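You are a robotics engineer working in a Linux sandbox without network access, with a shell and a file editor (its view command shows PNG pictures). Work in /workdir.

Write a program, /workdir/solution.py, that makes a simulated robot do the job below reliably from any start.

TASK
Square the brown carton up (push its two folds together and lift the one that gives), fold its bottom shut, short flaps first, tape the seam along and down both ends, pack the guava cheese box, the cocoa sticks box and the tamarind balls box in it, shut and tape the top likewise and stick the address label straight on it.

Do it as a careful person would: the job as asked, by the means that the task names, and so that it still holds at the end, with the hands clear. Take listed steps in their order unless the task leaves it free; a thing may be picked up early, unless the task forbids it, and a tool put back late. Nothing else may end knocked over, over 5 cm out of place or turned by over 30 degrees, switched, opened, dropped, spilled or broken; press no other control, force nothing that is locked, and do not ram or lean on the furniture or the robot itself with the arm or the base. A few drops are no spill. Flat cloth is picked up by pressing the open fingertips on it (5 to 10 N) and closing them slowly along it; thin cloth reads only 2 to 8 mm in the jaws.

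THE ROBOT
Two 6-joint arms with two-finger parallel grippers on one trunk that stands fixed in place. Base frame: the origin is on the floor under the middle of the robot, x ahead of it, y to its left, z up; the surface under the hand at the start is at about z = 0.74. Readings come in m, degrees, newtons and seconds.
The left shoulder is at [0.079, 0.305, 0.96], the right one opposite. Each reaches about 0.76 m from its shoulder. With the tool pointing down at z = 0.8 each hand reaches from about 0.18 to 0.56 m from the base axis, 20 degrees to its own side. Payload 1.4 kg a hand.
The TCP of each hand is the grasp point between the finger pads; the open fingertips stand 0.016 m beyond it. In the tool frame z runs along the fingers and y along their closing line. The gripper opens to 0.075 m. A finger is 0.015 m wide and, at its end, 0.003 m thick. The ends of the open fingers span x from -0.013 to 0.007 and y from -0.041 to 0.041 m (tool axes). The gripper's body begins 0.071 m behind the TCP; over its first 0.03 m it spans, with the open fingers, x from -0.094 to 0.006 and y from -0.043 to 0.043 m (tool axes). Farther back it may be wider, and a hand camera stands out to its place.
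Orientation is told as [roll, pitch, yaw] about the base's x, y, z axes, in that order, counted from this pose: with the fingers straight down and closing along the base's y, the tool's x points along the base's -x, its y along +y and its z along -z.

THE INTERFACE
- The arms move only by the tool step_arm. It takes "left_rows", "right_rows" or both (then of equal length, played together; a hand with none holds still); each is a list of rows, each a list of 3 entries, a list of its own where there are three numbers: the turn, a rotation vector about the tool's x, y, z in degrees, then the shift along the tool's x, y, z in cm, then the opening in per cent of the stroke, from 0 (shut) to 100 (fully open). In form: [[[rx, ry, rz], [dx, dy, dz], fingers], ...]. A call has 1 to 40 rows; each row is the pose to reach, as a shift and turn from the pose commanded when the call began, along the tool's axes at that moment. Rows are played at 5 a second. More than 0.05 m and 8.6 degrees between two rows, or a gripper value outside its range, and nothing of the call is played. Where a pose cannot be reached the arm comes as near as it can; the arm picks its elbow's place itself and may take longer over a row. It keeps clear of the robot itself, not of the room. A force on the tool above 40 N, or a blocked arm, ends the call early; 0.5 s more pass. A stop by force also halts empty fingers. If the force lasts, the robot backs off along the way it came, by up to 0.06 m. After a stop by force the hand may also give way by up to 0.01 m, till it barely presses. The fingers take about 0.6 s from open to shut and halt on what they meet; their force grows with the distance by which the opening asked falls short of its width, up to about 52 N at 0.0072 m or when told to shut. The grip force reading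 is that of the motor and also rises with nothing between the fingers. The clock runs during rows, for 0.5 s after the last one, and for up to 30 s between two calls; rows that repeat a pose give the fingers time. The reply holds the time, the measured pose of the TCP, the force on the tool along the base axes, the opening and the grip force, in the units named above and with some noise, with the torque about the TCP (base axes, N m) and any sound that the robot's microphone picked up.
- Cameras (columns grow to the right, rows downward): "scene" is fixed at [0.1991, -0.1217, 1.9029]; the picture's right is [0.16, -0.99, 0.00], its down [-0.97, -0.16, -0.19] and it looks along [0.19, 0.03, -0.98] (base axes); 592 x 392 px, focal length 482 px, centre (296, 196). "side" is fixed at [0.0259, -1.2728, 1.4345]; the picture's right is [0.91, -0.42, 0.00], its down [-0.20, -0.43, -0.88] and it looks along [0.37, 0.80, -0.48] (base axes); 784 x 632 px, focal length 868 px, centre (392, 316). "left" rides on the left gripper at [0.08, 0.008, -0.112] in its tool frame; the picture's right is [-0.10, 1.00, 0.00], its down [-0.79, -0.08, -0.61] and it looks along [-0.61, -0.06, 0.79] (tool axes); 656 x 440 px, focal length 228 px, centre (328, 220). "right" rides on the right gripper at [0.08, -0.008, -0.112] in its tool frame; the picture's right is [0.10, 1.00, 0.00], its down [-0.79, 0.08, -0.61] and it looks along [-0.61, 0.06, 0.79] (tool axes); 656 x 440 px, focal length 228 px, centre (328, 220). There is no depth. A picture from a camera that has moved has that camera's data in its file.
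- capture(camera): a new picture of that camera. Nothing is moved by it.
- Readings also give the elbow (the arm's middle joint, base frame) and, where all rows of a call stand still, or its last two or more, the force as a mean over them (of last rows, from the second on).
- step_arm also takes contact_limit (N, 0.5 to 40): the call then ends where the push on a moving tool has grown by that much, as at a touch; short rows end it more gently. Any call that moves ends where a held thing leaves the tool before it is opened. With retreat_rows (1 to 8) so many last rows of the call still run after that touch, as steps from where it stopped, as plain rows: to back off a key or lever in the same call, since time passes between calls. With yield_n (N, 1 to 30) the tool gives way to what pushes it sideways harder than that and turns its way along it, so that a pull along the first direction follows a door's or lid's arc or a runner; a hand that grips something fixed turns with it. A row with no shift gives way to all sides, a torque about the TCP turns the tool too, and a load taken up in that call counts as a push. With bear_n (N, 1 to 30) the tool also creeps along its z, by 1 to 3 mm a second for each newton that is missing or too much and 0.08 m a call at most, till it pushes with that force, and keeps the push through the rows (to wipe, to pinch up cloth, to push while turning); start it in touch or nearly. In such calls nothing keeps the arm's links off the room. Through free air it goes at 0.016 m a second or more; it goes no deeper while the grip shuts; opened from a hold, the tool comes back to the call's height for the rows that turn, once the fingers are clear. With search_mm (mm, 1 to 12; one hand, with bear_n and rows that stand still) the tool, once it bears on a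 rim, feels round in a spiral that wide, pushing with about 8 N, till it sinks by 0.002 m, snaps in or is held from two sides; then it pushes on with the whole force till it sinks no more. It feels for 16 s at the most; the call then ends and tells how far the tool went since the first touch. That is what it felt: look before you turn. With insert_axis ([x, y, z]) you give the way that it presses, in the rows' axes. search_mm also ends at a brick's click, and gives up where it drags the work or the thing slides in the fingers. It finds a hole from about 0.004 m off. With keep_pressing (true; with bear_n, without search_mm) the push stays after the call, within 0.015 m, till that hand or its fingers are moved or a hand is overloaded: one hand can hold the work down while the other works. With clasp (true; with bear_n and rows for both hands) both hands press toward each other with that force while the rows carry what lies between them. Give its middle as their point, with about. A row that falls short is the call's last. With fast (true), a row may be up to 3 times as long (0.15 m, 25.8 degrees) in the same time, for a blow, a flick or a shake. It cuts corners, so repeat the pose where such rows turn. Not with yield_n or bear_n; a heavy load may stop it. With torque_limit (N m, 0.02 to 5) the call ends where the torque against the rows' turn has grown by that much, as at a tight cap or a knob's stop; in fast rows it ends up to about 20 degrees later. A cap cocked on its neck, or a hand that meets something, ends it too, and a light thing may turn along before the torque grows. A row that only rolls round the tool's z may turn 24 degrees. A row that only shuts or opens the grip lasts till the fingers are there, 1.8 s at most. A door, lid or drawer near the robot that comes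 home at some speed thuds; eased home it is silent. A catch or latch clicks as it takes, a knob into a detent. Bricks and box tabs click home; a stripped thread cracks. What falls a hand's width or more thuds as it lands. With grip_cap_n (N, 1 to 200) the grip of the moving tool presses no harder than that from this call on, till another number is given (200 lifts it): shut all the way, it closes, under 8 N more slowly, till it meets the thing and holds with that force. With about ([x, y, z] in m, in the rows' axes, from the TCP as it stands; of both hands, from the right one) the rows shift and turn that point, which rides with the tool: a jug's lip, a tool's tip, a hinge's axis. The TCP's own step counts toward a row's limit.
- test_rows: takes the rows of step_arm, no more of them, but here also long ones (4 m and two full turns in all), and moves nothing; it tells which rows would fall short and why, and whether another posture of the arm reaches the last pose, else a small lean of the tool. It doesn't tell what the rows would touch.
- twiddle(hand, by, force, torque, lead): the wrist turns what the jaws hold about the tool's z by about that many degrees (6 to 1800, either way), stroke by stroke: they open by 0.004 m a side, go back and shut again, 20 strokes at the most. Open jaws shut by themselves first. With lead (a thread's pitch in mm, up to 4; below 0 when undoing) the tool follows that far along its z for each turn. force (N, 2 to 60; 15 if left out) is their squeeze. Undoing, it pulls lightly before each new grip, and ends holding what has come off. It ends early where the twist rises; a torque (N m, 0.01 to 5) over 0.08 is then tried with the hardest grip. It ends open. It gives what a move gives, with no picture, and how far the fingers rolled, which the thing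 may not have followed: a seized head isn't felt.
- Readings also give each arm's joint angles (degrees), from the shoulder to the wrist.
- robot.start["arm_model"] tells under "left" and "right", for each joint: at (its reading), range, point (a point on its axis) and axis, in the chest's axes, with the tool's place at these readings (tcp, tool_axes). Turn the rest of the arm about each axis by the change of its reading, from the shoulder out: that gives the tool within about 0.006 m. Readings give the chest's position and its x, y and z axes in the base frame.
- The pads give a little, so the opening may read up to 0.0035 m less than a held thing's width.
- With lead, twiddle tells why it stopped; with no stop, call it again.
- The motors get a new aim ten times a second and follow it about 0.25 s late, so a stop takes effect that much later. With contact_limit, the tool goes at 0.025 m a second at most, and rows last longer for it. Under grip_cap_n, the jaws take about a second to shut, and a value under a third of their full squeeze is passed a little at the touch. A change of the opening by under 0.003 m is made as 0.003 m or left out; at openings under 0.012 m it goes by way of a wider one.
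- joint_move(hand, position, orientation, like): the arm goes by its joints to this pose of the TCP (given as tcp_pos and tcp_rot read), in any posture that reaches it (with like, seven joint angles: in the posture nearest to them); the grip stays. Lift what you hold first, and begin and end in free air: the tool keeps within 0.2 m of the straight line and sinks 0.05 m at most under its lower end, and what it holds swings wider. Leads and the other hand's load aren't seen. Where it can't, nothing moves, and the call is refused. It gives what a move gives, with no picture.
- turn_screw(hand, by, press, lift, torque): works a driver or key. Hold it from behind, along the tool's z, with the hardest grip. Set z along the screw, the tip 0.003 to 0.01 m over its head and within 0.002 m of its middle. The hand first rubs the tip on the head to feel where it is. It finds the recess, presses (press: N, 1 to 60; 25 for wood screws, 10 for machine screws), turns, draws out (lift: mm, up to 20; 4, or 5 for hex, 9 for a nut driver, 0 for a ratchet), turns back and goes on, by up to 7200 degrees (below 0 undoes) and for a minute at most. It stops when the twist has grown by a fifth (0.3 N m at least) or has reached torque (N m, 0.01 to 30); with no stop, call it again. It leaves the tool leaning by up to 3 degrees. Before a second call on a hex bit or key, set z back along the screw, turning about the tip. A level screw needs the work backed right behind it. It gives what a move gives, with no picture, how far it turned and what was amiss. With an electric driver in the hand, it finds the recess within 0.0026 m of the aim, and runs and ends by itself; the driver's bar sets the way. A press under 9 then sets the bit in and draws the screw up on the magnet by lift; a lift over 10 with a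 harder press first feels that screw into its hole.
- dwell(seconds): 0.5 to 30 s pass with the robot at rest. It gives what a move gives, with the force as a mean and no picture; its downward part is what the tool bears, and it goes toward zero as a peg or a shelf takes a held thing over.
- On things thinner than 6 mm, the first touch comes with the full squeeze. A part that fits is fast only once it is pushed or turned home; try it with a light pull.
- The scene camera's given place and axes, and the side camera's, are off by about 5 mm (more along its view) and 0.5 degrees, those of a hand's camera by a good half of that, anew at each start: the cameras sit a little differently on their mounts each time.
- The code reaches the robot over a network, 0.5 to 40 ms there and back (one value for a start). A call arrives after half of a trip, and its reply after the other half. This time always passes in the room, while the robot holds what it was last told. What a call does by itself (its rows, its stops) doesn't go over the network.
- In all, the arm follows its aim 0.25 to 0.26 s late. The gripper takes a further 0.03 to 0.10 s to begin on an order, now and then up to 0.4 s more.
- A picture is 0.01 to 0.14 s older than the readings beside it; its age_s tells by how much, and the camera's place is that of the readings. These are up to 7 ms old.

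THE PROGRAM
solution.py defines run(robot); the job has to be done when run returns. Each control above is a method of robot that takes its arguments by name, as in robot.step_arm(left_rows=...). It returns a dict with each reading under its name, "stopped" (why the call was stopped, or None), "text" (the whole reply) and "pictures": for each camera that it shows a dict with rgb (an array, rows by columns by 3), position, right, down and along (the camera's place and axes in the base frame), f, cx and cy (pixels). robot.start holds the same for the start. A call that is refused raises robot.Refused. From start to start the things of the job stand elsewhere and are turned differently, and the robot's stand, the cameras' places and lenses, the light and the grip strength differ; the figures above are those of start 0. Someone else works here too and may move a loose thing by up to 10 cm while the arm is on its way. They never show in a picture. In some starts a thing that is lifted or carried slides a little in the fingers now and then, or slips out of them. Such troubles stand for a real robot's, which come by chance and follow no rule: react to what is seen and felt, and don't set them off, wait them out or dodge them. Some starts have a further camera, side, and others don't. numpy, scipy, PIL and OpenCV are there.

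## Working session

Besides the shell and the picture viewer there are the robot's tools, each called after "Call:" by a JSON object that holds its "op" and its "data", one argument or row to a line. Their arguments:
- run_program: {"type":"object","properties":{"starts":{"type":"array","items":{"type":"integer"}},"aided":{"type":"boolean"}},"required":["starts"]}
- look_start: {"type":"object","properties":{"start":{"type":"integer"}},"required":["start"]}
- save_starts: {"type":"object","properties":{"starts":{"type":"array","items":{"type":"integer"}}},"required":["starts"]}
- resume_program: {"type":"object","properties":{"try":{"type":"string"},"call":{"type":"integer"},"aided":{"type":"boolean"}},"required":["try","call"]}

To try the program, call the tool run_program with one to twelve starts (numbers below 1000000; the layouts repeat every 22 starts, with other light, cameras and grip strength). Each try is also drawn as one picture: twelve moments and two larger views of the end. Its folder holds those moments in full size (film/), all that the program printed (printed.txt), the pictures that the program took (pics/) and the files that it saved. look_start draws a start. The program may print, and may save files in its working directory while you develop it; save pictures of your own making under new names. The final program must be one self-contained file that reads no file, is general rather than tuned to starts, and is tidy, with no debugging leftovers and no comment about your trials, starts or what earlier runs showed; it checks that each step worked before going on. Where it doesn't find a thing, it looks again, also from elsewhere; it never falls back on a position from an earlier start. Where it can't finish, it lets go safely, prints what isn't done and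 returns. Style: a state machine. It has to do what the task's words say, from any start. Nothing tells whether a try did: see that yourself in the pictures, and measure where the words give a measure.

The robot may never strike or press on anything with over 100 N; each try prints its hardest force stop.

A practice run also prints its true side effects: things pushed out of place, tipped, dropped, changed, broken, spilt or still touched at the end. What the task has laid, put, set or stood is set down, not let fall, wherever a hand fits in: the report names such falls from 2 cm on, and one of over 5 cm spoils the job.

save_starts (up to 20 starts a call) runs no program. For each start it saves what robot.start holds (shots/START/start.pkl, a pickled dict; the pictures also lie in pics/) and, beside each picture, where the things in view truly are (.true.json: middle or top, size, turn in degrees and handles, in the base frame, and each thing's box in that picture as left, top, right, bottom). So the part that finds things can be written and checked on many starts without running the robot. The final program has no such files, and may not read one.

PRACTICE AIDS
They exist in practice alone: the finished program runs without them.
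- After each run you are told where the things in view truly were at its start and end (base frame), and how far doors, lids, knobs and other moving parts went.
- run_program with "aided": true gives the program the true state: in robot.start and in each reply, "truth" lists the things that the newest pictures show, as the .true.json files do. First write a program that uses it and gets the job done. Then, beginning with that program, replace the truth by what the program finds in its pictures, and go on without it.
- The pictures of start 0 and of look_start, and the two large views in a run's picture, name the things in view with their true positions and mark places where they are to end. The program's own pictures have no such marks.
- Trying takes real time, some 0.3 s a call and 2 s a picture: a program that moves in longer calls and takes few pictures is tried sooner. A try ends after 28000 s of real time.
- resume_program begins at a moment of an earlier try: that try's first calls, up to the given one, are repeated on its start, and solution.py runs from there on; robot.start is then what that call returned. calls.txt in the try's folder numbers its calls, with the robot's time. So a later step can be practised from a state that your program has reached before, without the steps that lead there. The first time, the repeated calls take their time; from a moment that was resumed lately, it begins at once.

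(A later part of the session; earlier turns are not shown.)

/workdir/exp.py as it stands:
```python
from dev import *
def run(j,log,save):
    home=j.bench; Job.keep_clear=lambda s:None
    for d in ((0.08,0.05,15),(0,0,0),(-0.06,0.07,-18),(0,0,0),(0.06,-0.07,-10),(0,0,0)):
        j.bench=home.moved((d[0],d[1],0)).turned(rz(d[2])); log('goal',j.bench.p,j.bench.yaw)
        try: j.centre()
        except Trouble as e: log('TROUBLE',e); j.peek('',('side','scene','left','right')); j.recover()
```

```bash
cd /workdir && cat parts/e_world.py; cat parts/d_vision.py
```

```text
# ------------------------------------------------------------------------------ the world

class World:
    """What is known of the table and of the things on it."""

    def __init__(self):
        self.carton, self.gun, self.label = Carton(), Gun(), Label()
        self.feeder = Box('label feeder', {'grey': 1, 'white': 0.8, 'blue': 0.8}, (0.108, 0.116, 0.073))
        self.boxes = [Box('guava cheese box', {'pink': 1, 'red': 0.8, 'white': 0}, (0.095, 0.048, 0.032), 1.7),
                      Box('cocoa sticks box', {'orange': 1, 'card': 0.5, 'white': 0}, (0.11, 0.044, 0.036), 1.2),
                      Box('tamarind balls box', {'green': 1, 'white': 0}, (0.075, 0.05, 0.038), 0.9)]
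        self.things = [self.carton, self.gun, self.feeder, *self.boxes]
        self.top = None
        # Till the leaflet has been seen, the arms keep off the table's far side.
        self.leaflet = block((0.58, -0.7, TABLE), (0.9, 0.1, TABLE + 0.3))

    def obstacles(self, but=(), floor=TABLE, also=()):
        """The table, the robot's own stand, the leaflet and the things, with some that are thought of."""
        fixtures = [block((0.1, -1, 0.5), (1.3, 0.6, floor)), block((-0.2, -0.43, 0.83), (0.17, 0.43, 0.9)),
                    self.leaflet]
        things = [thing for thing in self.things + [self.label] if thing.on_table and thing not in but]
        return Solids(np.concatenate([fixtures] + [thing.bulk() for thing in (*things, *also)]))

    def depth_on_top(self, points):
        """How far points lie inside the table top's edges."""
        return (self.top.half[0] - np.abs(points @ self.top.axes[0].T - self.top.origin[0]))[..., :2].min(-1)

    def find_table(self, views):
        """Find the table's top, and the leaflet that leans back from its foot on it."""
        spots = grid((0.55, -0.2), 0.5, 0.75, 0.005).reshape(201, -1, 3)
        def seen(colour):
            return np.array([look_up(view.shows(colour) * (1 - view.robot), view.project(spots)[0])
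                             * (norm(spots - view.pose.p) < 2.2 * (view.pose.p[2] - TABLE))
                             for view in views])
        green = seen('table').any(0)
        (x, y), size, yaw = cv2.minAreaRect(spots[largest_patch(green)][:, :2].astype(np.float32))
        half = np.r_[size, 0.01] / 2
        self.top = Solids([Pose((x, y, TABLE), rz(yaw)) @ block(-half, half)])
        sheet = spots[largest_patch(seen('white').any(0) & ~green & (self.depth_on_top(spots) > 0))]
        yaw = max(range(-40, 41), key=lambda a: ((sheet - sheet.mean(0)) @ rz(a))[:, 0].min())
        local = sheet @ rz(yaw)
        foot = local[local[:, 0] < local[:, 0].min() + 0.03]
        self.leaflet = (Pose(rz(yaw) @ (foot[:, 0].min(), 0, TABLE), rz(yaw) @ ry(15))
                        @ block((0, foot[:, 1].min() - 0.01, 0), (0.15, foot[:, 1].max() + 0.01, 0.31)))

    def evidence(self, thing, views):
        beneath = self.feeder if thing is self.label else None
        others = [other for other in self.things if other.on_table and other not in (thing, beneath)]
        return {(thing, view): view.evidence(thing, others) for view in views}

    def locate(self, thing, views):
        """Fit a thing to the pictures: at its last place, near it, or else anywhere on the table.

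        A thing that someone else has moved belongs where they have put it.
        """
        evidence, before = self.evidence(thing, views), thing.x.copy()
        spots = grid((0.48, -0.2), 0.32, 0.6, 0.01)
        spots = spots[self.depth_on_top(spots) > 0.02]
        spots = spots[Solids([self.leaflet]).gaps(np.c_[spots + 0.02 * UP, 0 * spots[:, 0]]) > 0.01]
        searches = [(grid(before, 0, 0, 1), before[2:3]),
                    (grid(before, 0.04, 0.04, 0.005), before[2] + np.arange(-16, 17, 4)),
                    (spots, np.arange(0, thing.period, 7.5))]
        best, to_beat = before, 0.4
        for spots, yaws in searches if thing.on_table else searches[2:]:
            if to_beat < 0.85:
                search(thing, evidence, spots, yaws)
                fit({thing: thing.x.copy()}, evidence, (12, 8, 6, 4, 3, 3, 2, 2))
                if is_there(thing, evidence) and outline_match(evidence) >= to_beat:
                    best, to_beat = thing.x.copy(), outline_match(evidence) + 0.08
        thing.x = best
        thing.x[2] = nearest(best[2], before[2], thing.period)
        if best is before:
            return False
        if thing.home is not None and not thing.handled:
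            thing.home += best - before
        thing.on_table, thing.handled = True, False
        return True

    def shows_packed(self, box, view):
        """Whether a picture shows a box through the open carton's mouth."""
        mouth = view.draw(self.carton.rim @ block((-0.09, -0.06, 0.07), (0.09, 0.06, 0.07))[None])[0]
        hues = [name for name in COLOURS if box.colours.get('green' if name == 'table' else name, 0) > 0.7]
        pixel = norm(view.pose.p - self.carton.middle.p) / view.focal
        patch = cv2.morphologyEx(mouth * (1 - view.robot) * sum(map(view.shows, hues)), cv2.MORPH_OPEN,
                                 np.ones((round(0.012 / pixel),) * 2))
        return patch.sum() * pixel ** 2 > 0.025 ** 2

    def fit_shape(self, views):
        """Fit the angles of the carton's walls and flaps, too; this takes views from several sides."""
        carton = self.carton
        carton.sigma[3:] = 3
        fit({carton: carton.x.copy()}, self.evidence(carton, views), (8, 6, 4, 3, 3, 2, 2))
        carton.sigma[3:] = 0

    def locate_label(self, views):
        """The label lies in the middle of the feeder's front edge; find which edge that is."""
        evidence = self.evidence(self.label, views)
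        sides = [self.feeder.pose.turned(rz(90 * k)) @ Label.SEAT for k in range(4)]
        points = inner_points(self.label)
        self.label.put(sides[agreement(evidence, np.array([side @ points for side in sides])).mean(1).argmax()])
        self.feeder.x[2] = self.label.x[2]
        fit({self.label: self.label.x.copy()}, evidence, (8, 6, 4, 3, 2, 2))
        self.label.on_table = agreement(evidence, self.label.pose @ points[None]).mean() > 0.3
        return self.label.on_table

    @staticmethod
    def see_label(expected, views):
        """The label's frame as pictures show it near where it is expected, or None."""
        label = Label()
        label.put(expected)
        label.stance, label.sigma = label.pose.inverse() @ expected, 4 * label.sigma
        evidence = {(label, view): view.evidence(label, []) for view in views}
        if is_gone(label, evidence):
            search(label, evidence, grid(label.x, 0.03, 0.03, 0.005), label.x[2] + np.arange(-30, 31, 6))
        fit({label: label.x.copy()}, evidence, (30, 20, 12, 8, 5, 3, 2))
        slip = expected.inverse() @ label.pose @ label.stance
        return expected @ Pose(slip.p * (1, 1, 0), rz(slip.yaw)) if is_there(label, evidence) else None

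    def orient_flat_carton(self, views):
        """Its outline is the same both ways round; the dark slits between the flaps are not."""
        def darkness(turn):
            line = np.array([(-0.035, y, 0.01) for y in (-0.11, -0.09, -0.07, 0.07, 0.09, 0.11)])
            across = line[:, None] + np.linspace(-0.012, 0.012, 17)[:, None] * (1, 0, 0)
            total = 0
            for view in views:
                pixels = view.project(self.carton.pose.turned(rz(turn)) @ across)[0]
                shade = look_up(view.rgb[..., 0].astype(np.float32), pixels)
                shade = shade[look_up(view.shows('card'), pixels).mean(1) > 0.75]
                total += (1 - shade.min(1) / np.median(shade, 1)).sum()
            return total

        self.carton.x[2] = nearest(self.carton.x[2] + max((0, 180), key=darkness), -90, 360)

    def guess_wrist(self, arm, views):
        """Of a coarse grid of offsets for the wrist's joints, take those that suit the hand's pictures best."""
        views = [view for view in views if view.owner is arm]
        sights = [(self.evidence(thing, views), thing.pose @ inner_points(thing)[None])
                  for thing in self.things if thing.on_table]

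        def suits(offsets):
            arm.x[3:6] = offsets
            return sum(agreement(*sight).mean() for sight in sights) - 0.01 * norm(offsets)

        arm.x[3:6] = max(itertools.product(range(-8, 9, 2), repeat=3), key=suits)

    def calibrate(self, views, things, reaches, extra_terms):
        """Fit the things, the arms and the cameras to the pictures, all at once."""
        priors = {view.owner: 0 * view.owner.x for view in views}
        priors.update({thing: thing.x.copy() for thing in things})
        evidence = {}
        for thing in things:
            evidence.update(self.evidence(thing, views))
        fit(priors, evidence, reaches, extra_terms)
        for view in views:
            view.mask_robot()
        for arm in views[0].postures:
            arm.goal = arm.pose


def largest_patch(mask):
    count, labels, stats, _ = cv2.connectedComponentsWithStats(
        cv2.morphologyEx(mask.astype(np.uint8), cv2.MORPH_OPEN, np.ones((2, 2))))
    if count < 2:
        raise Trouble('the table is not in view')
    return labels == 1 + stats[1:, cv2.CC_STAT_AREA].argmax()
# ------------------------------------------------------------------------------ vision

# Tints as log(red / green) and log(blue / green), counted from the table's own.
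TINTS = {'table': [(0, 0), (-0.02, -0.1)],
         'card': [(0.36, -0.12), (0.31, -0.04), (0.42, -0.28)],
         'orange': [(0.55, -0.55), (0.62, -1.0), (0.7, -1.6)],
         'pink': [(0.45, 0.25), (0.68, 0.29), (0.95, 0.36)],
         'red': [(0.95, 0.12), (1.4, 0.05)],
         'green': [(-0.17, -0.06), (-0.3, -0.22), (-0.55, -0.4)],
         'grey': [(0.12, 0.24), (0.19, 0.17)],
         'blue': [(-0.15, 0.5)]}
COLOURS = list(TINTS) + ['white']
FINGERTIPS = np.array([(0.005, -0.0394, 0.016), (0.005, 0.0394, 0.016)])


class Mount:
    """The calibration of a fixed camera: its shift and its turn."""

    def __init__(self):
        self.x = np.zeros(6)
        self.sigma = np.array([0.005, 0.005, 0.01, 0.5, 0.5, 0.5])


class View:
    """One picture, sorted into colours, with the camera's pose and the arms' bulk at that time."""

    def __init__(self, picture, owner, arms, table_tints):
        self.rgb, self.owner = np.asarray(picture['rgb']), owner
        self.size = self.rgb.shape[:2]
        self.focal, self.centre = picture['f'], np.array([picture['cx'], picture['cy']]) - 0.5
        axes = np.column_stack([picture['right'], picture['down'], picture['along']])
        self.told = Pose(picture['position'], Rotation.from_matrix(axes).as_matrix())
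        self.postures = {arm: (arm.joints(arm.footing.inverse() @ arm.pose) - arm.x[:6], arm.opening)
                         for arm in arms}
        if owner in arms:
            self.told = owner.reading.inverse() @ self.told
        self.colour = self.sort_colours(table_tints.setdefault(owner, []))
        self.robot = None
        self.mask_robot()

    @property
    def mount(self):
        return self.told @ Pose(self.owner.x[-6:-3], rotation(self.owner.x[-3:]))

    @property
    def pose(self):
        if self.owner not in self.postures:
            return self.mount
        arm = self.owner
        return arm.footing @ arm.tool(self.postures[arm][0] + arm.x[:6]) @ self.mount

    def project(self, points, pose=None):
        """The pixels of points, and their depths."""
        local = (pose or self.pose).inverse() @ points
        depth = local[..., 2]
        return self.centre + self.focal * local[..., :2] / np.maximum(depth, 0.01)[..., None], depth

    def on_table(self, pixels):
        """Where the rays of pixels meet the table's plane."""
        pose = self.pose
        rays = np.c_[(pixels - self.centre) / self.focal, np.ones(len(pixels))] @ pose.R.T
        return pose.p + rays * (TABLE - pose.p[2]) / np.minimum(rays[:, 2:], -1e-3)

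    def sort_colours(self, known_tints):
        logs = np.log(cv2.GaussianBlur(self.rgb.astype(np.float32), (0, 0), 0.7) + 4)
        tint = logs[..., [0, 2, 1]] - logs[..., 1:2] * (1, 1, 0)
        rows, columns = np.mgrid[:self.size[0]:4, :self.size[1]:4].reshape(2, -1)
        sample, spots = tint[rows, columns], self.on_table(np.c_[columns, rows])
        green = ((np.abs(spots[:, :2] - (0.45, -0.2)) < (0.14, 0.45)).all(1)
                 & (sample[:, 0] < 0.15) & (sample @ (1, 0.6, 0) < -0.14))
        if green.sum() > 150:
            known_tints.append(np.median(sample[green], 0))
        if not known_tints:
            return np.full(self.size, COLOURS.index('blue'))
        tint -= np.median(known_tints, 0)
        kinds = [(k, shade) for k, shades in enumerate(TINTS.values()) for shade in shades]
        distances = [(tint[..., 0] - u) ** 2 + 0.6 * (tint[..., 1] - v) ** 2 for _, (u, v) in kinds]
        colour = np.array([k for k, _ in kinds])[np.argmin(distances, 0)]
        colour[(colour == COLOURS.index('grey')) & (tint[..., 2] > 0.05)] = COLOURS.index('white')
        colour[(colour == COLOURS.index('table')) & (tint[..., 2] < -1.15)] = COLOURS.index('grey')
        colour[(colour == COLOURS.index('table')) & within_print(logs[..., 0])] = COLOURS.index('green')
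        return colour.astype(np.uint8)

    def shows(self, colour):
        return (self.colour == COLOURS.index(colour)).astype(np.uint8)

    def mask_robot(self):
        self.robot = np.zeros(self.size, np.uint8)
        for arm, (q, opening) in self.postures.items():
            balls = arm.balls(q + arm.x[:6], opening)
            for pixel, depth, radius in zip(*self.project(balls[:, :3]), balls[:, 3]):
                if depth > radius + 0.03:
                    slant = math.hypot(self.focal, norm(pixel - self.centre))
                    cv2.circle(self.robot, pixel.round().astype(int).tolist(),
                               int(slant * (radius + 0.004) / depth) + 2, 1, -1)

    def draw(self, blocks):
        """The blocks' silhouette, and the edges of their outlines as pairs of corner numbers."""
        mask, edges = np.zeros(self.size, np.uint8), []
        for k, (pixels, depths) in enumerate(zip(*self.project(blocks))):
            if depths.min() > 0.02:
                hull = cv2.convexHull(pixels.astype(np.float32), returnPoints=False).ravel()
                cv2.fillConvexPoly(mask, (pixels[hull] * 16).round().astype(np.int32), 1, shift=4)
                edges += zip(8 * k + hull, 8 * k + np.roll(hull, -1))
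        return mask, np.array(edges, int).reshape(-1, 2)

    def evidence(self, thing, others):
        """Per pixel: 1 in the thing's colours, -1 in others, 0 where something may hide it.

        Thin print on it is passed over, and white amid its colours counts half, as a gleam.
        """
        weights = np.array([thing.colours.get(name, -1) for name in COLOURS], np.float32)
        shown = cv2.morphologyEx(weights[self.colour], cv2.MORPH_CLOSE, np.ones((5, 5)))
        shown += np.float32((shown == 0) & (cv2.blur(np.float32(shown == 1), (61, 61)) > 0.05)) / 2
        hidden = self.robot.copy()
        for other in others:
            hidden |= cv2.dilate(self.draw(other.bulk())[0], np.ones((3, 3)))
        return shown * (1 - hidden)

    def outline(self, thing):
        """Pixels round a thing's silhouette, as a function that follows the thing, and their normals."""
        mask, edges = self.draw(thing.blocks())
        corners = self.project(thing.blocks().reshape(-1, 3))[0]
        counts = np.minimum(norm(corners[edges[:, 1]] - corners[edges[:, 0]]) / 3, 25).astype(int)
        first, last = np.repeat(edges, counts, 0).T
        share = np.concatenate([[]] + [(np.arange(n) + 0.5) / n for n in counts])[:, None]
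        outward = unit(corners[last] - corners[first])[:, ::-1] * (1, -1)

        def samples():
            points = thing.blocks().reshape(-1, 3)
            return self.project(points[first] * (1 - share) + points[last] * share)[0]

        outer = look_up(mask, samples() + 2 * outward) == 0
        return lambda: samples()[outer], outward[outer]

    def outline_term(self, thing, evidence, reach):
        """Match the thing's outline to colour steps within reach; gives the misfit's function."""
        samples, outward = self.outline(thing)
        pixels = samples()
        steps = np.arange(-reach - 3, reach + 3) + 0.5
        profile = look_up(evidence, pixels[:, None] + steps[:, None] * outward[:, None])
        windows = np.lib.stride_tricks.sliding_window_view(profile, 6, axis=1)
        contrast = windows @ np.repeat([1 / 6, -1 / 6], 3)
        offsets = np.arange(-reach, reach + 1)
        best = (contrast - 0.15 * np.abs(offsets) / reach).argmax(1)
        each = np.arange(len(best))
        found = pixels + outward * (offsets[best] + windows[each, best].sum(1) / 2)[:, None]
        good = contrast[each, best] > 0.65
        if good.sum() < 4:
            return None
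        return lambda: ((samples() - found) * outward).sum(1)[good]


def within_print(brightness):
    """What thin bright lines enclose. Only its printed frame tells the green box's gleam from the table."""
    lines = cv2.morphologyEx(brightness, cv2.MORPH_TOPHAT, np.ones((7, 7))) > 0.08
    return ndimage.binary_opening(ndimage.binary_fill_holes(lines), iterations=6)


def look_up(image, pixels):
    """Interpolate an image at a row or at rows of pixels; 0 outside of it."""
    if not pixels.size:
        return np.zeros(pixels.shape[:-1])
    rows = pixels.astype(np.float32).reshape(-1, *pixels.shape[-2:])
    return cv2.remap(image, rows, None, cv2.INTER_LINEAR).reshape(pixels.shape[:-1])


def improve(priors, terms, tolerance):
    """One robust Gauss-Newton step on the x of all that priors names.

    Each term is a function that gives misfits in pixels, with what it depends on.
    """
    slots = [(item, k) for item in priors for k in np.flatnonzero(item.sigma)]
    normal = np.eye(len(slots))
    slope = np.array([(item.x[k] - priors[item][k]) / item.sigma[k] for item, k in slots])
    for function, depends in terms:
        misfit = function()
        jacobian = np.zeros((len(misfit), len(slots)))
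        for column, (item, k) in enumerate(slots):
            if item in depends:
                item.x[k] += 1e-3 * item.sigma[k]
                jacobian[:, column] = (function() - misfit) / 1e-3
                item.x[k] -= 1e-3 * item.sigma[k]
        weighted = jacobian.T / (tolerance + misfit ** 2 / tolerance) ** 2
        normal += weighted @ jacobian
        slope += weighted @ misfit
    for (item, k), step in zip(slots, np.linalg.solve(normal, slope)):
        item.x[k] -= step * item.sigma[k]


def fit(priors, evidence, reaches, extra_terms=()):
    """Fit outlines from coarse to fine; evidence holds an image for each (thing, view)."""
    for reach in reaches:
        terms = [(view.outline_term(thing, image, reach), (thing, view.owner))
                 for (thing, view), image in evidence.items()]
        improve(priors, [term for term in terms if term[0]] + list(extra_terms), reach / 2.5)


def inner_points(thing, count=90):
    """Points spread through the thing, in its own frame."""
    random, parts = np.random.default_rng(0), thing.shape()
    edges = parts[:, [4, 2, 1]] - parts[:, :1]
    volumes = norm(edges).prod(1)
    chosen = random.choice(len(parts), count, p=volumes / volumes.sum())
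    return parts[chosen, 0] + np.einsum('ni,nij->nj', random.random((count, 3)), edges[chosen])


def agreement(evidence, points):
    """How well each point of some rows of points lies in the thing's colours, from -1 to 1."""
    total, seen = 0, 0
    for (_, view), image in evidence.items():
        pixels, depths = view.project(points)
        values = look_up(image, pixels) * (depths > 0.03)
        total, seen = total + values, seen + np.abs(values)
    return total / np.maximum(seen, 1)


def outline_match(evidence, slack=3):
    """The share of the outline in view that has the thing's colours inside and others outside."""
    matches, seen = 0, 10
    for (thing, view), image in evidence.items():
        samples, outward = view.outline(thing)
        inside, outside = (look_up(image, samples() + step * outward) for step in (-slack, slack))
        matches += ((inside > 0.4) & (outside < -0.4)).sum()
        seen += (np.abs(inside * outside) > 0.16).sum()
    return matches / seen


def is_there(thing, evidence):
    """Whether the pictures speak for the thing's place, and less against it."""
    votes = agreement(evidence, thing.pose @ inner_points(thing)[None])
    return (votes > 0.2).mean() > max(0.25, 1.2 * (votes < -0.2).mean())


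def is_gone(thing, evidence):
    return (agreement(evidence, thing.pose @ inner_points(thing)[None]) < -0.2).mean() > 0.4


def search(thing, evidence, spots, yaws):
    """Put the thing at the spot and the yaw that agree best with the pictures."""
    points = inner_points(thing)
    scores = np.array([agreement(evidence, spots[:, None] + points @ rz(yaw).T).mean(1) for yaw in yaws])
    k, spot = np.unravel_index(scores.argmax(), scores.shape)
    thing.put(Pose(spots[spot], rz(yaws[k])))


def grid(centre, half_x, half_y, step):
    """Spots on the table round a centre."""
    x, y = np.mgrid[-half_x:half_x + 1e-6:step, -half_y:half_y + 1e-6:step].reshape(2, -1)
    return np.c_[x + centre[0], y + centre[1], np.full(len(x), TABLE)]


def fingertip_term(views):
    """Ties a hand's camera to the open fingers, whose tips stand still in all of its pictures."""
    view = views[0]
    shade = np.median([other.rgb[..., 1] for other in views], 0).astype(np.float32)
    patch = np.dstack(np.meshgrid(np.arange(-20, 20, 0.25), np.arange(-16, 32, 0.25)))
    tips = []
    for expected in view.project(FINGERTIPS, view.told)[0]:
        values = look_up(shade, expected + patch)
        dark, light = np.percentile(values, 4), np.median(values[:80])
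        if dark > 0.75 * light:
            raise Trouble(f'the {view.owner.name} camera does not show the fingers')
        finger = (expected + patch)[largest_patch(values < (dark + light) / 2)]
        top = finger[:, 1].min()
        tips.append((finger[finger[:, 1] < top + 2, 0].mean(), top))
    return lambda: np.tile((view.project(FINGERTIPS, view.mount)[0] - tips).ravel(), 10), (view.owner,)
```

```bash
cd /workdir && S=223 N=400 W=220 ./G 156 | grep -n -A28 "tape the bottom" | cut -c1-220 | tail -32; ls runs/156_start223/im | tail -30; ls runs/156_start223/film; grep -n -i "lost\|left the" runs/15[56]_*/log.txt | cut -c1-200
```

```text
45:[249] t=415 tape the bottom
46- [253] tape .83 [.471 -.562] 34.3 | [.471 -.566 34]
47- [267] brown .93 [.428 -.117] -87.3 | [.43 -.118 .861] -87.0 w89.7 b 87 49 86 43 top 0 _ -0 _
48- [284] roll [-0 1 0] 3 of 2 seat -0 -2.2
49- [305] roll [-0 1 -0] 9 of 8 seat 1 -2.0
50- [331] roll [-0 1 -1] 15 of 14 seat 2 -1.4
51- [348] roll [-0 2 -1] 18 of 17 seat 1 -1.2
52- [353] heard: snap
53-[353] t=544 put the tape gun down
54- [354] stopped in row 13 (right hand): the held thing left the tool; the commanded pose is now the measured one heard: thud
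55- TROUBLE: the right hand has lost what it held ['put_gun_down:2369', 'put_down:1461', 'travel:1149', 'move:1107', 'stepwise:71', 'move_together:1102', 'play:1073']
56- [358] peek trouble [.432 -.118 .861] -87.0 w89.9 b 90 90 90 90 top _ _ -0 _ l err [-3 -0 -4] r err [1 0 2]
57-While trying to put the tape gun down: the right hand has lost what it held.
58-[361] t=554 put the tape gun down
59- [363] tape LOST .16 [.662 -.194] 135.0 | [.713 -.2 123]
60- [370] tape LOST .10 [.662 -.194] 135.0 | [.713 -.2 123]
61- TROUBLE: the tape gun is not to be seen ['put_gun_down:2371', 'find:1341']
62- [374] peek trouble None -87.0 w_ b _ _ 90 _ top _ _ _ _ l err [-1 -4 -2] r err [1 0 -2]
63-While trying to put the tape gun down: the tape gun is not to be seen.
64-[374] t=571 put the tape gun down
65- [376] tape LOST .16 [.662 -.194] 135.0 | [.713 -.2 123]
66- [383] tape LOST .10 [.662 -.194] 135.0 | [.713 -.2 123]
67- TROUBLE: the tape gun is not to be seen ['put_gun_down:2371', 'find:1341']
68- [387] peek trouble None -87.0 w_ b _ _ 90 _ top _ _ _ _ l err [-4 1 -4] r err [-3 1 -2]
69-While trying to put the tape gun down: the tape gun is not to be seen.
70-[387] t=591 put the tape gun down
71- [389] tape LOST .16 [.662 -.194] 135.0 | [.713 -.2 123]
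72- [396] tape .42 [.721 -.186] 105.7 | [.713 -.2 123]
73-[396] t=611 lay the carton on its end
0197.pkl
0197.png
0205.pkl
0205.png
0216.pkl
0216.png
0249.pkl
0249.png
0253.pkl
0253.png
0267.pkl
0267.png
0358p.png
0363.pkl
0363.png
0370.pkl
0370.png
0374p.png
0376.pkl
0376.png
0383.pkl
0383.png
0387p.png
0389.pkl
0389.png
0396.pkl
0396.png
0401p.png
0406p.png
0411p.png
00_0s.png
01_49s.png
02_136s.png
03_187s.png
04_232s.png
05_364s.png
06_415s.png
07_544s.png
08_574s.png
09_594s.png
10_616s.png
11_616s.png
runs/155_start201/log.txt:54:   [375] stopped in row 17 (right hand): the held thing left the tool; the commanded pose is now the measured one
runs/155_start201/log.txt:55:   TROUBLE: the right hand has lost what it held ['put_gun_down:2368', 'put_down:1461', 'travel:1149', 'move:1107', 'stepwise:71', 'move_together:1102', 'play:1073']
runs/155_start201/log.txt:57:While trying to put the tape gun down: the right hand has lost what it held.
runs/155_start201/log.txt:59:  [384] tape  LOST 0.11 [ 0.632 -0.274] 109.9 | [  0.67   -0.312 127.   ]
runs/155_start202/log.txt:2:  [5] tape  LOST 0.00 [0. 0.] 0.0 | [ 0.454 -0.546 10.   ]
runs/155_start207/log.txt:71:   [497] stopped in row 5 (right hand): the held thing left the tool; the commanded pose is now the measured one
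runs/155_start207/log.txt:72:   TROUBLE: the right hand has lost what it held ['pack:2438', 'move:1107', 'stepwise:71', 'move_together:1102', 'play:1073']
runs/155_start207/log.txt:74:While trying to pack the third box: the right hand has lost what it held.
runs/155_start208/log.txt:75:   [544] stopped in row 5 (right hand): the held thing left the tool; the commanded pose is now the measured one
runs/155_start208/log.txt:76:   TROUBLE: the right hand has lost what it held ['pack:2438', 'move:1107', 'stepwise:71', 'move_together:1102', 'play:1073']
runs/155_start208/log.txt:78:While trying to pack the third box: the right hand has lost what it held.
runs/155_start209/log.txt:95:   [659] stopped in row 5 (right hand): the held thing left the tool; the commanded pose is now the measured one
runs/155_start209/log.txt:96:   TROUBLE: the right hand has lost what it held ['tape:2333', 'move:1107', 'stepwise:71', 'move_together:1102', 'play:1073']
runs/155_start209/log.txt:98:While trying to tape the top: the right hand has lost what it held.
runs/155_start211/log.txt:72:   [527] stopped in row 9 (left hand): the held thing left the tool; the commanded pose is now the measured one
runs/155_start211/log.txt:73:   TROUBLE: the left hand has lost what it held ['pack:2434', 'set_aside:2413', 'carry_box:1492', 'put_down:1461', 'travel:1149', 'move:1107', 'stepwise:71', 'move_togethe
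runs/155_start211/log.txt:75:While trying to pack the third box: the left hand has lost what it held.
runs/156_start223/log.txt:53:   [354] stopped in row 13 (right hand): the held thing left the tool; the commanded pose is now the measured one heard: thud
runs/156_start223/log.txt:54:   TROUBLE: the right hand has lost what it held ['put_gun_down:2369', 'put_down:1461', 'travel:1149', 'move:1107', 'stepwise:71', 'move_together:1102', 'play:1073']
runs/156_start223/log.txt:56:While trying to put the tape gun down: the right hand has lost what it held.
runs/156_start223/log.txt:58:  [363] tape  LOST 0.16 [ 0.662 -0.194] 135.0 | [  0.713  -0.2   123.   ]
runs/156_start223/log.txt:59:  [370] tape  LOST 0.10 [ 0.662 -0.194] 135.0 | [  0.713  -0.2   123.   ]
runs/156_start223/log.txt:64:  [376] tape  LOST 0.16 [ 0.662 -0.194] 135.0 | [  0.713  -0.2   123.   ]
runs/156_start223/log.txt:65:  [383] tape  LOST 0.10 [ 0.662 -0.194] 135.0 | [  0.713  -0.2   123.   ]
runs/156_start223/log.txt:70:  [389] tape  LOST 0.16 [ 0.662 -0.194] 135.0 | [  0.713  -0.2   123.   ]
```

```bash
cd /workdir && cat harness.py; cat parts/b_arm.py
```

```text
"""Dev wrapper: runs job.STATES with logging, overlays, pickles and resume."""
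import os,sys,glob,pickle,traceback,time,json
from dev import *
CFG=json.load(open('/workdir/cfg.json'))
def log(*a):
    with open('log.txt','a') as f: print(*a,file=f)
class Spy:
    def __init__(s,robot): s.r=robot; s.start=robot.start; s.Refused=robot.Refused; s.n=0; s.t=robot.start['time']; s.truth={}; s.fresh=set()
    def __getattr__(s,name):
        def f(**kw):
            try: r=getattr(s.r,name)(**kw)
            except s.Refused as e: log('   REFUSED',name,e); raise
            s.n+=1; s.t=r.get('time',s.t)
            if name!='capture': s.fresh=set()
            else:
                for t in r.get('truth') or []: k=t['name'].replace('brown carton ',''); s.truth[k]=t; s.fresh.add(k)
            h=[l for l in r['text'].splitlines() if l.startswith('heard')]
            if r.get('stopped') or h not in ([],['heard: rip']) or 'out of reach' in r['text']: log(f'   [{s.n}]',r.get('stopped') or '',*h,*[l[:200] for l in r['text'].splitlines() if 'out of reach' in l])
            return r
        return f
def carton_truth(spy):
    t={k:v for k,v in spy.truth.items() if k in spy.fresh}; g=lambda n:t.get(n,{}).get('now',np.nan); c=t.get('brown carton',{})
    P=[(np.array(t[a]['pivot'])+t[b]['pivot'])/2 for a,b in(('front top flap','back bottom flap'),('back top flap','front bottom flap'),('left top flap','right bottom flap'),('right top flap','left bottom flap')) if a in t and b in t]
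    f=lambda l:' '.join(f'{v:.0f}' for v in l)
    return f"mid {np.mean(P,0) if P else None} yaw {c.get('yaw')} wall {g('left wall'):.1f} botLFRB {f([g(x+' bottom flap') for x in('left','front','right','back')])} top {f([g(x+' top flap') for x in('left','front','right','back')])}"
def instrument(spy):
    os.makedirs('im',exist_ok=True); os.makedirs('st',exist_ok=True)
    locate=World.locate
    def loc(w,thing,views,*a,**k):
        before=thing.x.copy()
        if len(views)<=3 or thing is w.boxes[-1]: pickle.dump((w,thing,views,spy.truth),open(f'im/{spy.n:04d}.pkl','wb'))
        ok=locate(w,thing,views,*a,**k)
        if len(views)>3 and ok: return ok
        tr=''
        if thing is w.carton: tr=carton_truth(spy)
        elif thing in true_xy(spy.truth,w): tr=true_xy(spy.truth,w)[thing]
        ag=outline_match(w.evidence(thing,views))
        if len(views)>1 or not ok: log(f'  [{spy.n}] {thing.name[:5]} {"" if ok else "LOST"} {ag:.2f}',thing.x[:2],f'{thing.x[2]:.1f}','|',tr)
        if 1<len(views)<=3: sheet([overlay(v,[thing],at=thing.blocks().mean((0,1)),half=0.22 if thing in(w.carton,w.gun) else 0.12,px=300) for v in views],f'im/{spy.n:04d}.png')
        return ok
    World.locate=loc; fs=World.fit_shape
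    def fit_shape(w,views):
        r=fs(w,views); log(f'      shape {outline_match(w.evidence(w.carton,views)):.2f}',w.carton.x[:2],' '.join(f'{v:.0f}' for v in w.carton.x[2:])); return r
    World.fit_shape=fit_shape
    def peek(j,tag='',cams=('side','scene')):
        ims=[]
        for c in cams:
            if c in spy.start['pictures'] or c!='side' or getattr(j,'has_side',0):
                p=spy.capture(camera=c)['pictures'][c]; v=View(p,{'left':j.left,'right':j.right}.get(c) or Mount(),j.rig.arms,{})
                ims.append(overlay(v,[],at=j.carton.middle.p+(0,0,0.03),half=0.24,px=300))
        sheet(ims,f'im/{spy.n:04d}p.png')
        log(f'  [{spy.n}] peek {tag}',carton_truth(spy),*[f'{a.name[0]} err {((a.pose@TIP-a.goal@TIP)*1e3).round()}' for a in j.rig.arms])
    Job.peek=peek; job.log=log; rl=Strip.roll
    def roll(s,st,rips):
        try: rl(s,st,rips)
        finally: log(f'  [{spy.n}] roll',(s.offset*1e3).round(),s.rig.heard.count('rip'),'of',rips,f'seat {(s.seat.x-s.seat.first)[0]*1e3:.0f} {s.seat.x[3]:.1f}')
    Strip.roll=roll; ke=Skills.seems_moved; ft=job.fit
    def keep_eye_on(j,thing,arm):
        def fit(priors,ev,*a):
            ft(priors,ev,*a); (s,v),=ev; d=norm(s.x[:2]-thing.x[:2])*1e3; g=(agreement(ev,thing.pose@inner_points(thing)[None])<-0.2).mean()
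            if d>5 or g>0.2 or abs(s.x[2]-thing.x[2])>4: log(f'  [{spy.n}] eye {thing.name[:5]} {d:.0f} mm {s.x[2]-thing.x[2]:.0f} deg gone {g:.2f}'); sheet([overlay(v,[s])],f'im/{spy.n:04d}e.png')
        job.fit=fit
        try: return ke(j,thing,arm)
        finally: job.fit=ft
    Skills.seems_moved=keep_eye_on
    mt=Rig.move_together
    def stepwise(rig,ways,*a,**k):
        t=next(t for t in traceback.extract_stack()[::-1] if t.filename.endswith(('job.py','exp.py')) and t.name!='move'); n=len(next(iter(ways.values())))
        every=CFG.get('step',{}).get(t.name)
        if not every:
            mt(rig,ways,*a,**k)
            if t.name=='swing':
                b=spy.job.carton.base.inverse(); log('     swing',*[f'{a.name[0]} lag {(b.R@a.lag*1e3).round()}' for a in rig.arms])
                if CFG.get('swing'): spy.job.peek('',('side','scene','left','right'))
            return
        for i in range(0,n,every):
            mt(rig,{arm:w[i:i+every] for arm,w in ways.items()},*a,**k); spy.job.peek(f'{t.name}:{t.lineno}/{min(i+every,n)}',CFG.get('cams',['side']))
    Rig.move_together=stepwise
def run(robot):
    spy=Spy(robot); instrument(spy); k=0
    if robot.start['time']>0:
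        j,k,spy.n,spy.truth=load(CFG['resume']); j.rig.robot=spy
        k=[n for n,*_ in job.STATES].index(CFG.get('state') or k)
    else: j=Job(spy); j.has_side='side' in robot.start['pictures']
    fails=0; rounds=0; spy.job=j
    def save(name):
        j.rig.robot=None; pickle.dump((j,name,spy.n,spy.truth),open(f'st/{spy.n}.pkl','wb')); j.rig.robot=spy
    if CFG.get('exp'):
        import exp
        try: exp.run(j,log,save)
        except Exception: log(traceback.format_exc()[-600:])
        return save('survey the table')
    class Stop(Exception): pass
    def wrap(name,f):
        def step(j):
            nonlocal fails
            save(name)
            if name==CFG.get('stop'): raise Stop
            log(f'[{spy.n}] t={spy.t:.0f} {name}')
            try: f(j)
            except Moved as e: log('   again:',e); raise
            except Trouble as e:
                log('   TROUBLE:',e,[f'{t.name}:{t.lineno}' for t in traceback.extract_tb(e.__traceback__)[1:]]); fails+=1; j.peek('trouble',('side','scene','left','right'))
                if fails>CFG.get('fails',0): raise Stop
                raise
            if f is Job.survey: log('   ',errs(spy.truth,j.world))
        return name,step
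    job.STATES[:]=[wrap(*s) for s in job.STATES]; job.print=log; t0=time.time()
    try: j.run(k)
    except Stop: pass
    except Exception: log(traceback.format_exc())
    log(f'[{spy.n}] t={spy.t:.0f} end, real {time.time()-t0:.0f} cpu {time.process_time():.0f}')
# ------------------------------------------------------------------------------ the arms

FULL_OPENING = 0.075
FINGER = np.vstack([[(0, .002, .012, .004), (-.002, .003, 0, .007), (-.004, .005, -.016, .009),
                     (-.024, .005, -.018, .008)],
                    beads((-.006, .011, -.036), (-.04, .011, -.038), .012, 3),
                    beads((-.005, .014, -.056), (-.084, .014, -.058), .012, 4)])
PALM = np.vstack([beads((-.008, y, -.08), (-.08, y, -.08), .014, 4) for y in (-.03, 0, .03)]
                 + [beads((-.044, 0, -.11), (-.044, 0, -.175), .033, 3), [(-.08, 0, -.1, .018)]])
CAMERA = np.array([0.08, 0.0, -0.112])
STALK = np.vstack([beads((0, 0, -.126), (.06, 0, -.123), .009, 5), [(.088, 0, -.122, .021)]])


class Arm:
    """One arm: its kinematics, its calibration and its last readings.

    Joints are yaw, shoulder, elbow, wrist pitch, wrist swing and roll. The calibration x holds
    the six joints' offsets, the shift and the tilt of the arm's foot, and the shift and the turn
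    of the camera on its mount.
    """

    UPPER, FORE, WRIST, HAND, OFFSET, BEND = 0.264, 0.2522, 0.074, 0.1663, 0.0439, 13.76
    LOW = np.array([-148.0, -88, 24, -88, -88, -118])
    HIGH = np.array([148.0, 118, 175, 88, 88, 118])
    SERVO_GIVE = np.array([0.2, 0.2, 0.2, 4.2, 4.2, 4.2])
    GEAR_GIVE = np.array([0.04, 0.04, 0.04, 0.4, 0.4, 0.4])
    GEAR_PLAY = np.array([0, 0, 0, 0.12, 0.12, 0.12])
    LINK_WEIGHTS = np.array([13.7, 9.8, 4.4, 3.9, 5.9])

    def __init__(self, name):
        self.name = name
        self.side = 1 if name == 'left' else -1
        self.base = np.array([0.06, 0.3 * self.side, 0.96])
        self.x = np.zeros(17)
        self.sigma = np.array([0.4, 0.4, 0.4, 3.0, 3.0, 3.0] + [0.003] * 3 + [0.3, 0.8]
                              + [0.003, 0.003, 0.006] + [0.3] * 3)
        self.trim = np.zeros(6)
        self.jaws = FULL_OPENING
        self.load = self.grip = None
        self.reading = self.angles = self.opening = None
        self.goal = self.sent = None
        self.in_step = False

    def read(self, reply):
        if f'{self.name}_tcp_pos' in reply:
            turn = Rotation.from_euler('xyz', reply[f'{self.name}_tcp_rot'], degrees=True)
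            self.reading = Pose(reply[f'{self.name}_tcp_pos'], turn.as_matrix() @ TOOL_DOWN)
            self.angles = reply[f'{self.name}_joint angles']
            self.opening = reply[f'{self.name}_opening']

    @property
    def cargo(self):
        """The bulk of the thing held, as balls in the tool's frame."""
        return placed(self.grip.inverse(), self.load.balls) if self.load else np.zeros((0, 4))

    def shed_load(self):
        """Note that the thing held is on the table, as near as is known under the hand."""
        self.load.put(self.pose @ self.grip.inverse())
        self.load.on_table, self.load = True, None

    def bearing(self, point):
        return heading(point - self.base)

    def upright(self, point):
        """The fingertips on a point of the table, and the tool as upright as the reach allows."""
        dip = np.interp(norm((point - self.base)[:2]), (0.16, 0.26, 0.43, 0.56), (112, 92, 92, 67))
        return tip_at(point, aim(self.bearing(point), dip))

    def joints(self, pose):
        wrist = pose @ (-self.OFFSET, 0, -self.HAND) - self.base
        yaw = heading(wrist)
        R = rz(-yaw) @ pose.R
        pitch = nearest(heading((R[2, 2], R[0, 2])), 120, 360)
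        swing = math.degrees(math.asin(np.clip(R[1, 2], -1, 1)))
        roll = heading((ry(pitch) @ rx(-swing)).T @ R[:, 0])
        c, s = cos_sin(pitch)
        out, up = math.hypot(*wrist[:2]) - 0.02 - self.WRIST * s, wrist[2] - self.WRIST * c
        stretch = (out ** 2 + up ** 2 - self.UPPER ** 2 - self.FORE ** 2) / (2 * self.UPPER * self.FORE)
        bend = math.degrees(math.acos(np.clip(stretch, -1, 1)))
        c, s = cos_sin(bend)
        shoulder = heading((up, out)) - heading((self.UPPER + self.FORE * c, self.FORE * s))
        elbow = bend + self.BEND
        return np.array([yaw, shoulder, elbow, pitch - shoulder - elbow, swing, roll])

    def slack(self, pose):
        """By how many degrees the pose stays within the joints' ranges; those of a straight elbow count less."""
        q = self.joints(pose) - self.x[:6]
        return min(((q - self.LOW) * (1, 1, 0.4, 1, 1, 1)).min(), (self.HIGH - q).min())

    def chain(self, q):
        """The places of shoulder, elbow and both wrist joints, the wrist's axes and the tool."""
        plane = rz(q[0])
        wrist_axes = plane @ ry(q[1] + q[2] + q[3])
        shoulder = self.base + 0.02 * plane[:, 0]
        elbow = shoulder + self.UPPER * plane @ ry(q[1])[:, 2]
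        wrist = elbow + self.FORE * plane @ ry(q[1] + q[2] - self.BEND)[:, 2]
        knuckle = wrist + self.WRIST * wrist_axes[:, 2]
        R = wrist_axes @ rx(-q[4]) @ rz(q[5])
        tool = Pose(knuckle + R @ (self.OFFSET, 0, self.HAND), R)
        return shoulder, elbow, wrist, knuckle, wrist_axes, tool

    def tool(self, q):
        return self.chain(q)[-1]

    def torques(self, q, wrench):
        """The joint torques that bear the links, and those that bear the cargo and the wrench."""
        shoulder, elbow, wrist, knuckle, wrist_axes, tool = self.chain(q)
        axes = np.array([UP] + [wrist_axes[:, 1]] * 3 + [-wrist_axes[:, 0], tool.R[:, 2]])
        pivots = np.array([self.base, shoulder, elbow, wrist, knuckle, knuckle])
        middles = np.array([(shoulder + elbow) / 2, (elbow + wrist) / 2, (wrist + knuckle) / 2,
                            knuckle + 0.02 * axes[5], knuckle + 0.08 * axes[5]])
        rise = np.cross(axes[:, None], middles - pivots[:, None])[..., 2]
        loads = np.cross(axes, tool.p - pivots) @ wrench[:3] + axes @ wrench[3:]
        if self.load:
            loads += self.load.weight * np.cross(axes, tool @ self.cargo[:, :3].mean(0) - pivots)[:, 2]
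        return np.triu(rise, -1) @ self.LINK_WEIGHTS, loads

    def misreading(self, q, wrench):
        """True joint angles less read ones."""
        torque = sum(self.torques(q, wrench))
        return self.x[:6] - self.GEAR_GIVE * torque - self.GEAR_PLAY * np.tanh(torque / 0.05)

    @property
    def footing(self):
        """What takes a pose of the arm as drawn to that of the arm as mounted."""
        return Pose(self.base + self.x[6:9], rx(self.x[9]) @ ry(self.x[10])) @ Pose(-self.base)

    def order(self, pose):
        """The pose to command so that the tool truly comes to this one and exerts its wrench."""
        q = self.joints(self.footing.inverse() @ pose)
        give = self.SERVO_GIVE * self.torques(q, pose.wrench)[1]
        return self.tool(q - self.misreading(q, pose.wrench) + give + self.trim)

    def row(self, order, jaws):
        """A row of the robot's interface; it counts from the last command."""
        return [self.sent.turn_to(order).tolist(), (100 * (self.sent.inverse() @ order.p)).tolist(),
                100 * float(jaws) / FULL_OPENING]

    @property
    def pose(self):
        """Where the tool truly is."""
        q = self.joints(self.reading)
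        return self.footing @ self.tool(q + self.misreading(q, self.goal.wrench))

    @property
    def lag(self):
        """By how much the fingertips fall short of their goal."""
        return self.goal @ TIP - self.pose @ TIP

    def balls(self, q, jaws=None):
        """The arm's bulk: upper arm (6 balls), forearm (6), wrist (4), hand, camera and cargo."""
        shoulder, elbow, wrist, knuckle, wrist_axes, tool = self.chain(q)
        finger = FINGER + (0, (self.jaws if jaws is None else jaws) / 2, 0, 0)
        hand = np.vstack([PALM, finger, finger * (1, -1, 1, 1), STALK, self.cargo])
        hump = elbow - 0.06 * rz(q[0]) @ ry(q[1] + q[2])[:, 0]
        motor = -wrist_axes[:, 0]
        return np.vstack([beads(shoulder, elbow, 0.045, 6),
                          beads(hump, (5 * wrist + hump) / 6, 0.053, 6),
                          beads(wrist, (wrist + knuckle) / 2, 0.04, 2),
                          beads(knuckle + 0.045 * motor, knuckle + 0.072 * motor, 0.035, 2),
                          placed(tool, hand)])

    def bulk(self, pose, jaws=None):
        """The arm's balls at a pose: where they truly are, and where the robot's control takes them to be."""
        ordered = self.balls(self.joints(self.order(pose)), jaws) + (0, 0, 0, 0.004)
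        ordered[6:12, 3] += 0.004
        return np.vstack([self.balls(self.joints(pose), jaws), ordered[:len(ordered) - len(self.cargo)]])
```

```bash
cd /workdir && sed -n 350,358p runs/156_start223/calls.txt | cut -c1-400; ls runs/156_start223; cat exp.py | head -40; cat dry.py | head -80; grep -h "put the tape gun down" -A2 runs/1[45]*_start{3,25,47,69,91,103}/log.txt 2>/dev/null | head -20; ls -d runs/*_start{3,25,47,69,91,113} 2>/dev/null | tail
```

```text
350 535.3 s step_arm
351 538.2 s step_arm
352 541.1 s step_arm
353 544.5 s step_arm
354 548.3 s step_arm
355 548.3 s capture
356 548.5 s capture
357 548.5 s capture
358 548.6 s capture
calls.txt
film
film.png
im
log.txt
pics
printed.txt
solution.py
st
from dev import *
def run(j,log,save):
    home=j.bench; Job.keep_clear=lambda s:None
    for d in ((0.08,0.05,15),(0,0,0),(-0.06,0.07,-18),(0,0,0),(0.06,-0.07,-10),(0,0,0)):
        j.bench=home.moved((d[0],d[1],0)).turned(rz(d[2])); log('goal',j.bench.p,j.bench.yaw)
        try: j.centre()
        except Trouble as e: log('TROUBLE',e); j.peek('',('side','scene','left','right')); j.recover()
"""Kinematic dry run from a state pickle: python3 dry.py runs/X/st/N.pkl [first state] [stop]"""
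import sys,traceback
from dev import *
def fake(j):
    rig=j.rig; worst={}
    def play(s,paths,**o):
        n=len(next(iter(paths.values()))); j.clock+=n/5+0.5; j.calls+=1
        where=next(f'{t.name}:{t.lineno}' for t in traceback.extract_stack()[::-1] if t.filename.endswith('job.py') and not hasattr(Rig,t.name) and t.name not in('close_in',))
        O=s.world.obstacles([j.carton],TABLE-0.005); C=Solids(j.carton.bulk())
        def note(k,v,lim):
            if v<lim: worst[where,k]=min(round(v,1),worst.get((where,k),99))
        for i in range(n):
            B={}
            for a in s.arms:
                if a in paths:
                    P,a.jaws=paths[a][i]; o_=a.order(P)
                    note(a.name+' step',min(50-1e3*norm(o_.p-a.sent.p),8.6-norm(a.sent.turn_to(o_))),0); a.goal=P; a.sent=o_; a.reading=a.order(P.moved(0))
                    q=a.joints(o_); note(a.name+' slack',min((q-a.LOW).min(),(a.HIGH-q).min()),1); r=1e3*s.room(a,a.joints(P),O)
                    if r<-1.5 and not where.startswith('take'): b=a.balls(a.joints(P)); k=O.gaps(b[3:]).argmin()+3; note(f'{a.name[0]} ball{k} '+min([(Solids(t.bulk()).gap(b[k:k+1]),t.name[:5]) for t in s.world.things[1:]+[s.world.label] if t.on_table]+[(0.001,f'x{b[k,0]:.1f}')])[1],r,0)
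                B[a]=a.balls(a.joints(a.goal))
            note('arms',1e3*ball_gap(*B.values()),2)
        if where.startswith('roll'): s.heard.append('rip')
        if where.startswith('cut') and (a.goal@a.grip.inverse()).R[2,0]<-0.77: s.heard.append('snap')
        for a in paths: a.opening=a.jaws or j.fake_opening(a,where)
    Arm.pose=property(lambda a:a.goal.moved(0)); Rig.play=play; Rig.get_in_step=lambda s,a:None; Rig.look=lambda s,o:None; Job.peek=lambda *a,**k:None; job.log=lambda *a:None
    Skills.find=lambda s,t,*a:[]; World.locate_label=World.locate=lambda *a:True; Job.measure_corner=lambda s:[s.face(a,s.carton.base.p+0.07*UP) for a in rig.arms]
    Rig.would_clash=Seat.measure=Skills.seems_moved=Skills.take_stock=Rig.call=lambda *a,**k:None; World.shows_packed=lambda *a:True; World.see_label=staticmethod(lambda e,v:e.moved(0)); Job.measure_long_flaps=lambda s:(s.look_over(),s.carton.upper[1::2])[1]
    Skills.find=lambda s,t,*a:setattr(t,'handled',False) or []
    j.fake_opening=lambda a,where:0.02 if a.load is j.gun else 0.045 if where.startswith('take') or a.load else 0.002
    j.clock=j.calls=0; j.notes=[]; ch=Skills.plan_haul
    def cho(*a):
        r=ch(*a)
        if r[0] and len(a[3])>24: pl,l,h=r[0]; d=(h.start@h.pinch.pose).R[:,2]; j.notes.append(f"<{h.arm.name[0]} ti{h.tilt} dip{-np.degrees(np.arcsin(d[2])):.0f} e{h.ease:.0f},{r[1]:.0f} t{nearest(pl.yaw-j.bench.yaw,0,360):.0f} b{1e2*norm(pl.p-j.bench.p):.0f} l{l*100:.0f}>")
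        return r
    if os.environ.get('HAUL'): Skills.plan_haul=cho
    for n in('slide_gun','carry_box','push_into_reach','drag_out','pack'):
        def wrap(n=n,f=getattr(Job,n)): setattr(Job,n,lambda s,*a:(j.notes.append({'carry_box':'b','drag_carton':'D'*(len(a)>1),'pack':'p'}.get(n,n)),f(s,*a))[1])
        wrap()
    sg=Job.slide_gun
    def sg1(s,*a):
        P=s.gun.pose; r=sg(s,*a); j.notes.append(f'{1e2*norm(P.p-s.gun.pose.p):.0f}cm,{P.turn_to(s.gun.pose)[2]:.0f}'); return r
    Job.slide_gun=sg1; c0=job.choose
    def c1(o,e,what,*a):
        r=c0(o,e,what,*a)
        if what=='take the label': j.notes.append(str(r).replace(' ',''))
        return r
    job.choose=c1
    return worst
def go(f,first=None,stop=None,verbose=True):
    j,name,n,T=load(f); worst=fake(j); names=[s[0] for s in STATES]; out=[]
    for name,fn,*args in STATES[names.index(first or name):]:
        if name==stop: break
        if os.environ.get('SKIP') and 3<=names.index(name)<names.index('pack the first box'): s=Carton.made_up(j.bench,None); j.carton.x,j.carton.bed=s.x,None; continue
        t=time.time(); c=j.clock
        try:
            for _ in range(6):
                try: fn(j,*args); break
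                except Moved as e: pass
            else: raise Trouble('endless')
        except Exception as e: out.append(f'  TROUBLE {name}: {e} {[(t.name,t.lineno) for t in traceback.extract_tb(e.__traceback__)[1:-1]]}'); break
        if verbose or time.time()-t>45: out.append(f'  {name}: cpu {time.time()-t:.0f} sim {j.clock-c:.0f}')
    print(f[-6:-4],*[f'{p.p[0]:.2f},{p.p[1]:.2f},{p.yaw:.0f}' for p in(j.bench,j.squaring_place) if p],f'{j.clock:.0f}s',*filter(None,j.notes),*out,*[f'  {k} {v}' for k,v in worst.items()],sep='\n' if verbose else ' ')
    return j
if __name__=='__main__':
    fs=[a for a in sys.argv[1:] if a.endswith('.pkl')]
    for f in fs: go(f,*[a for a in sys.argv[1:] if a not in fs],verbose=len(fs)==1)
[338] t=528 put the tape gun down
  [346] tape   0.77 [ 0.467 -0.565] 34.0 | [ 0.469 -0.566 34.   ]
[346] t=541 lay the carton on its end
runs/075_start3
runs/095_start3
runs/119_start25
runs/120_start25
runs/121_start25
runs/122_start25
runs/123_start25
runs/131_start25
runs/139_start47
runs/144_start69
```

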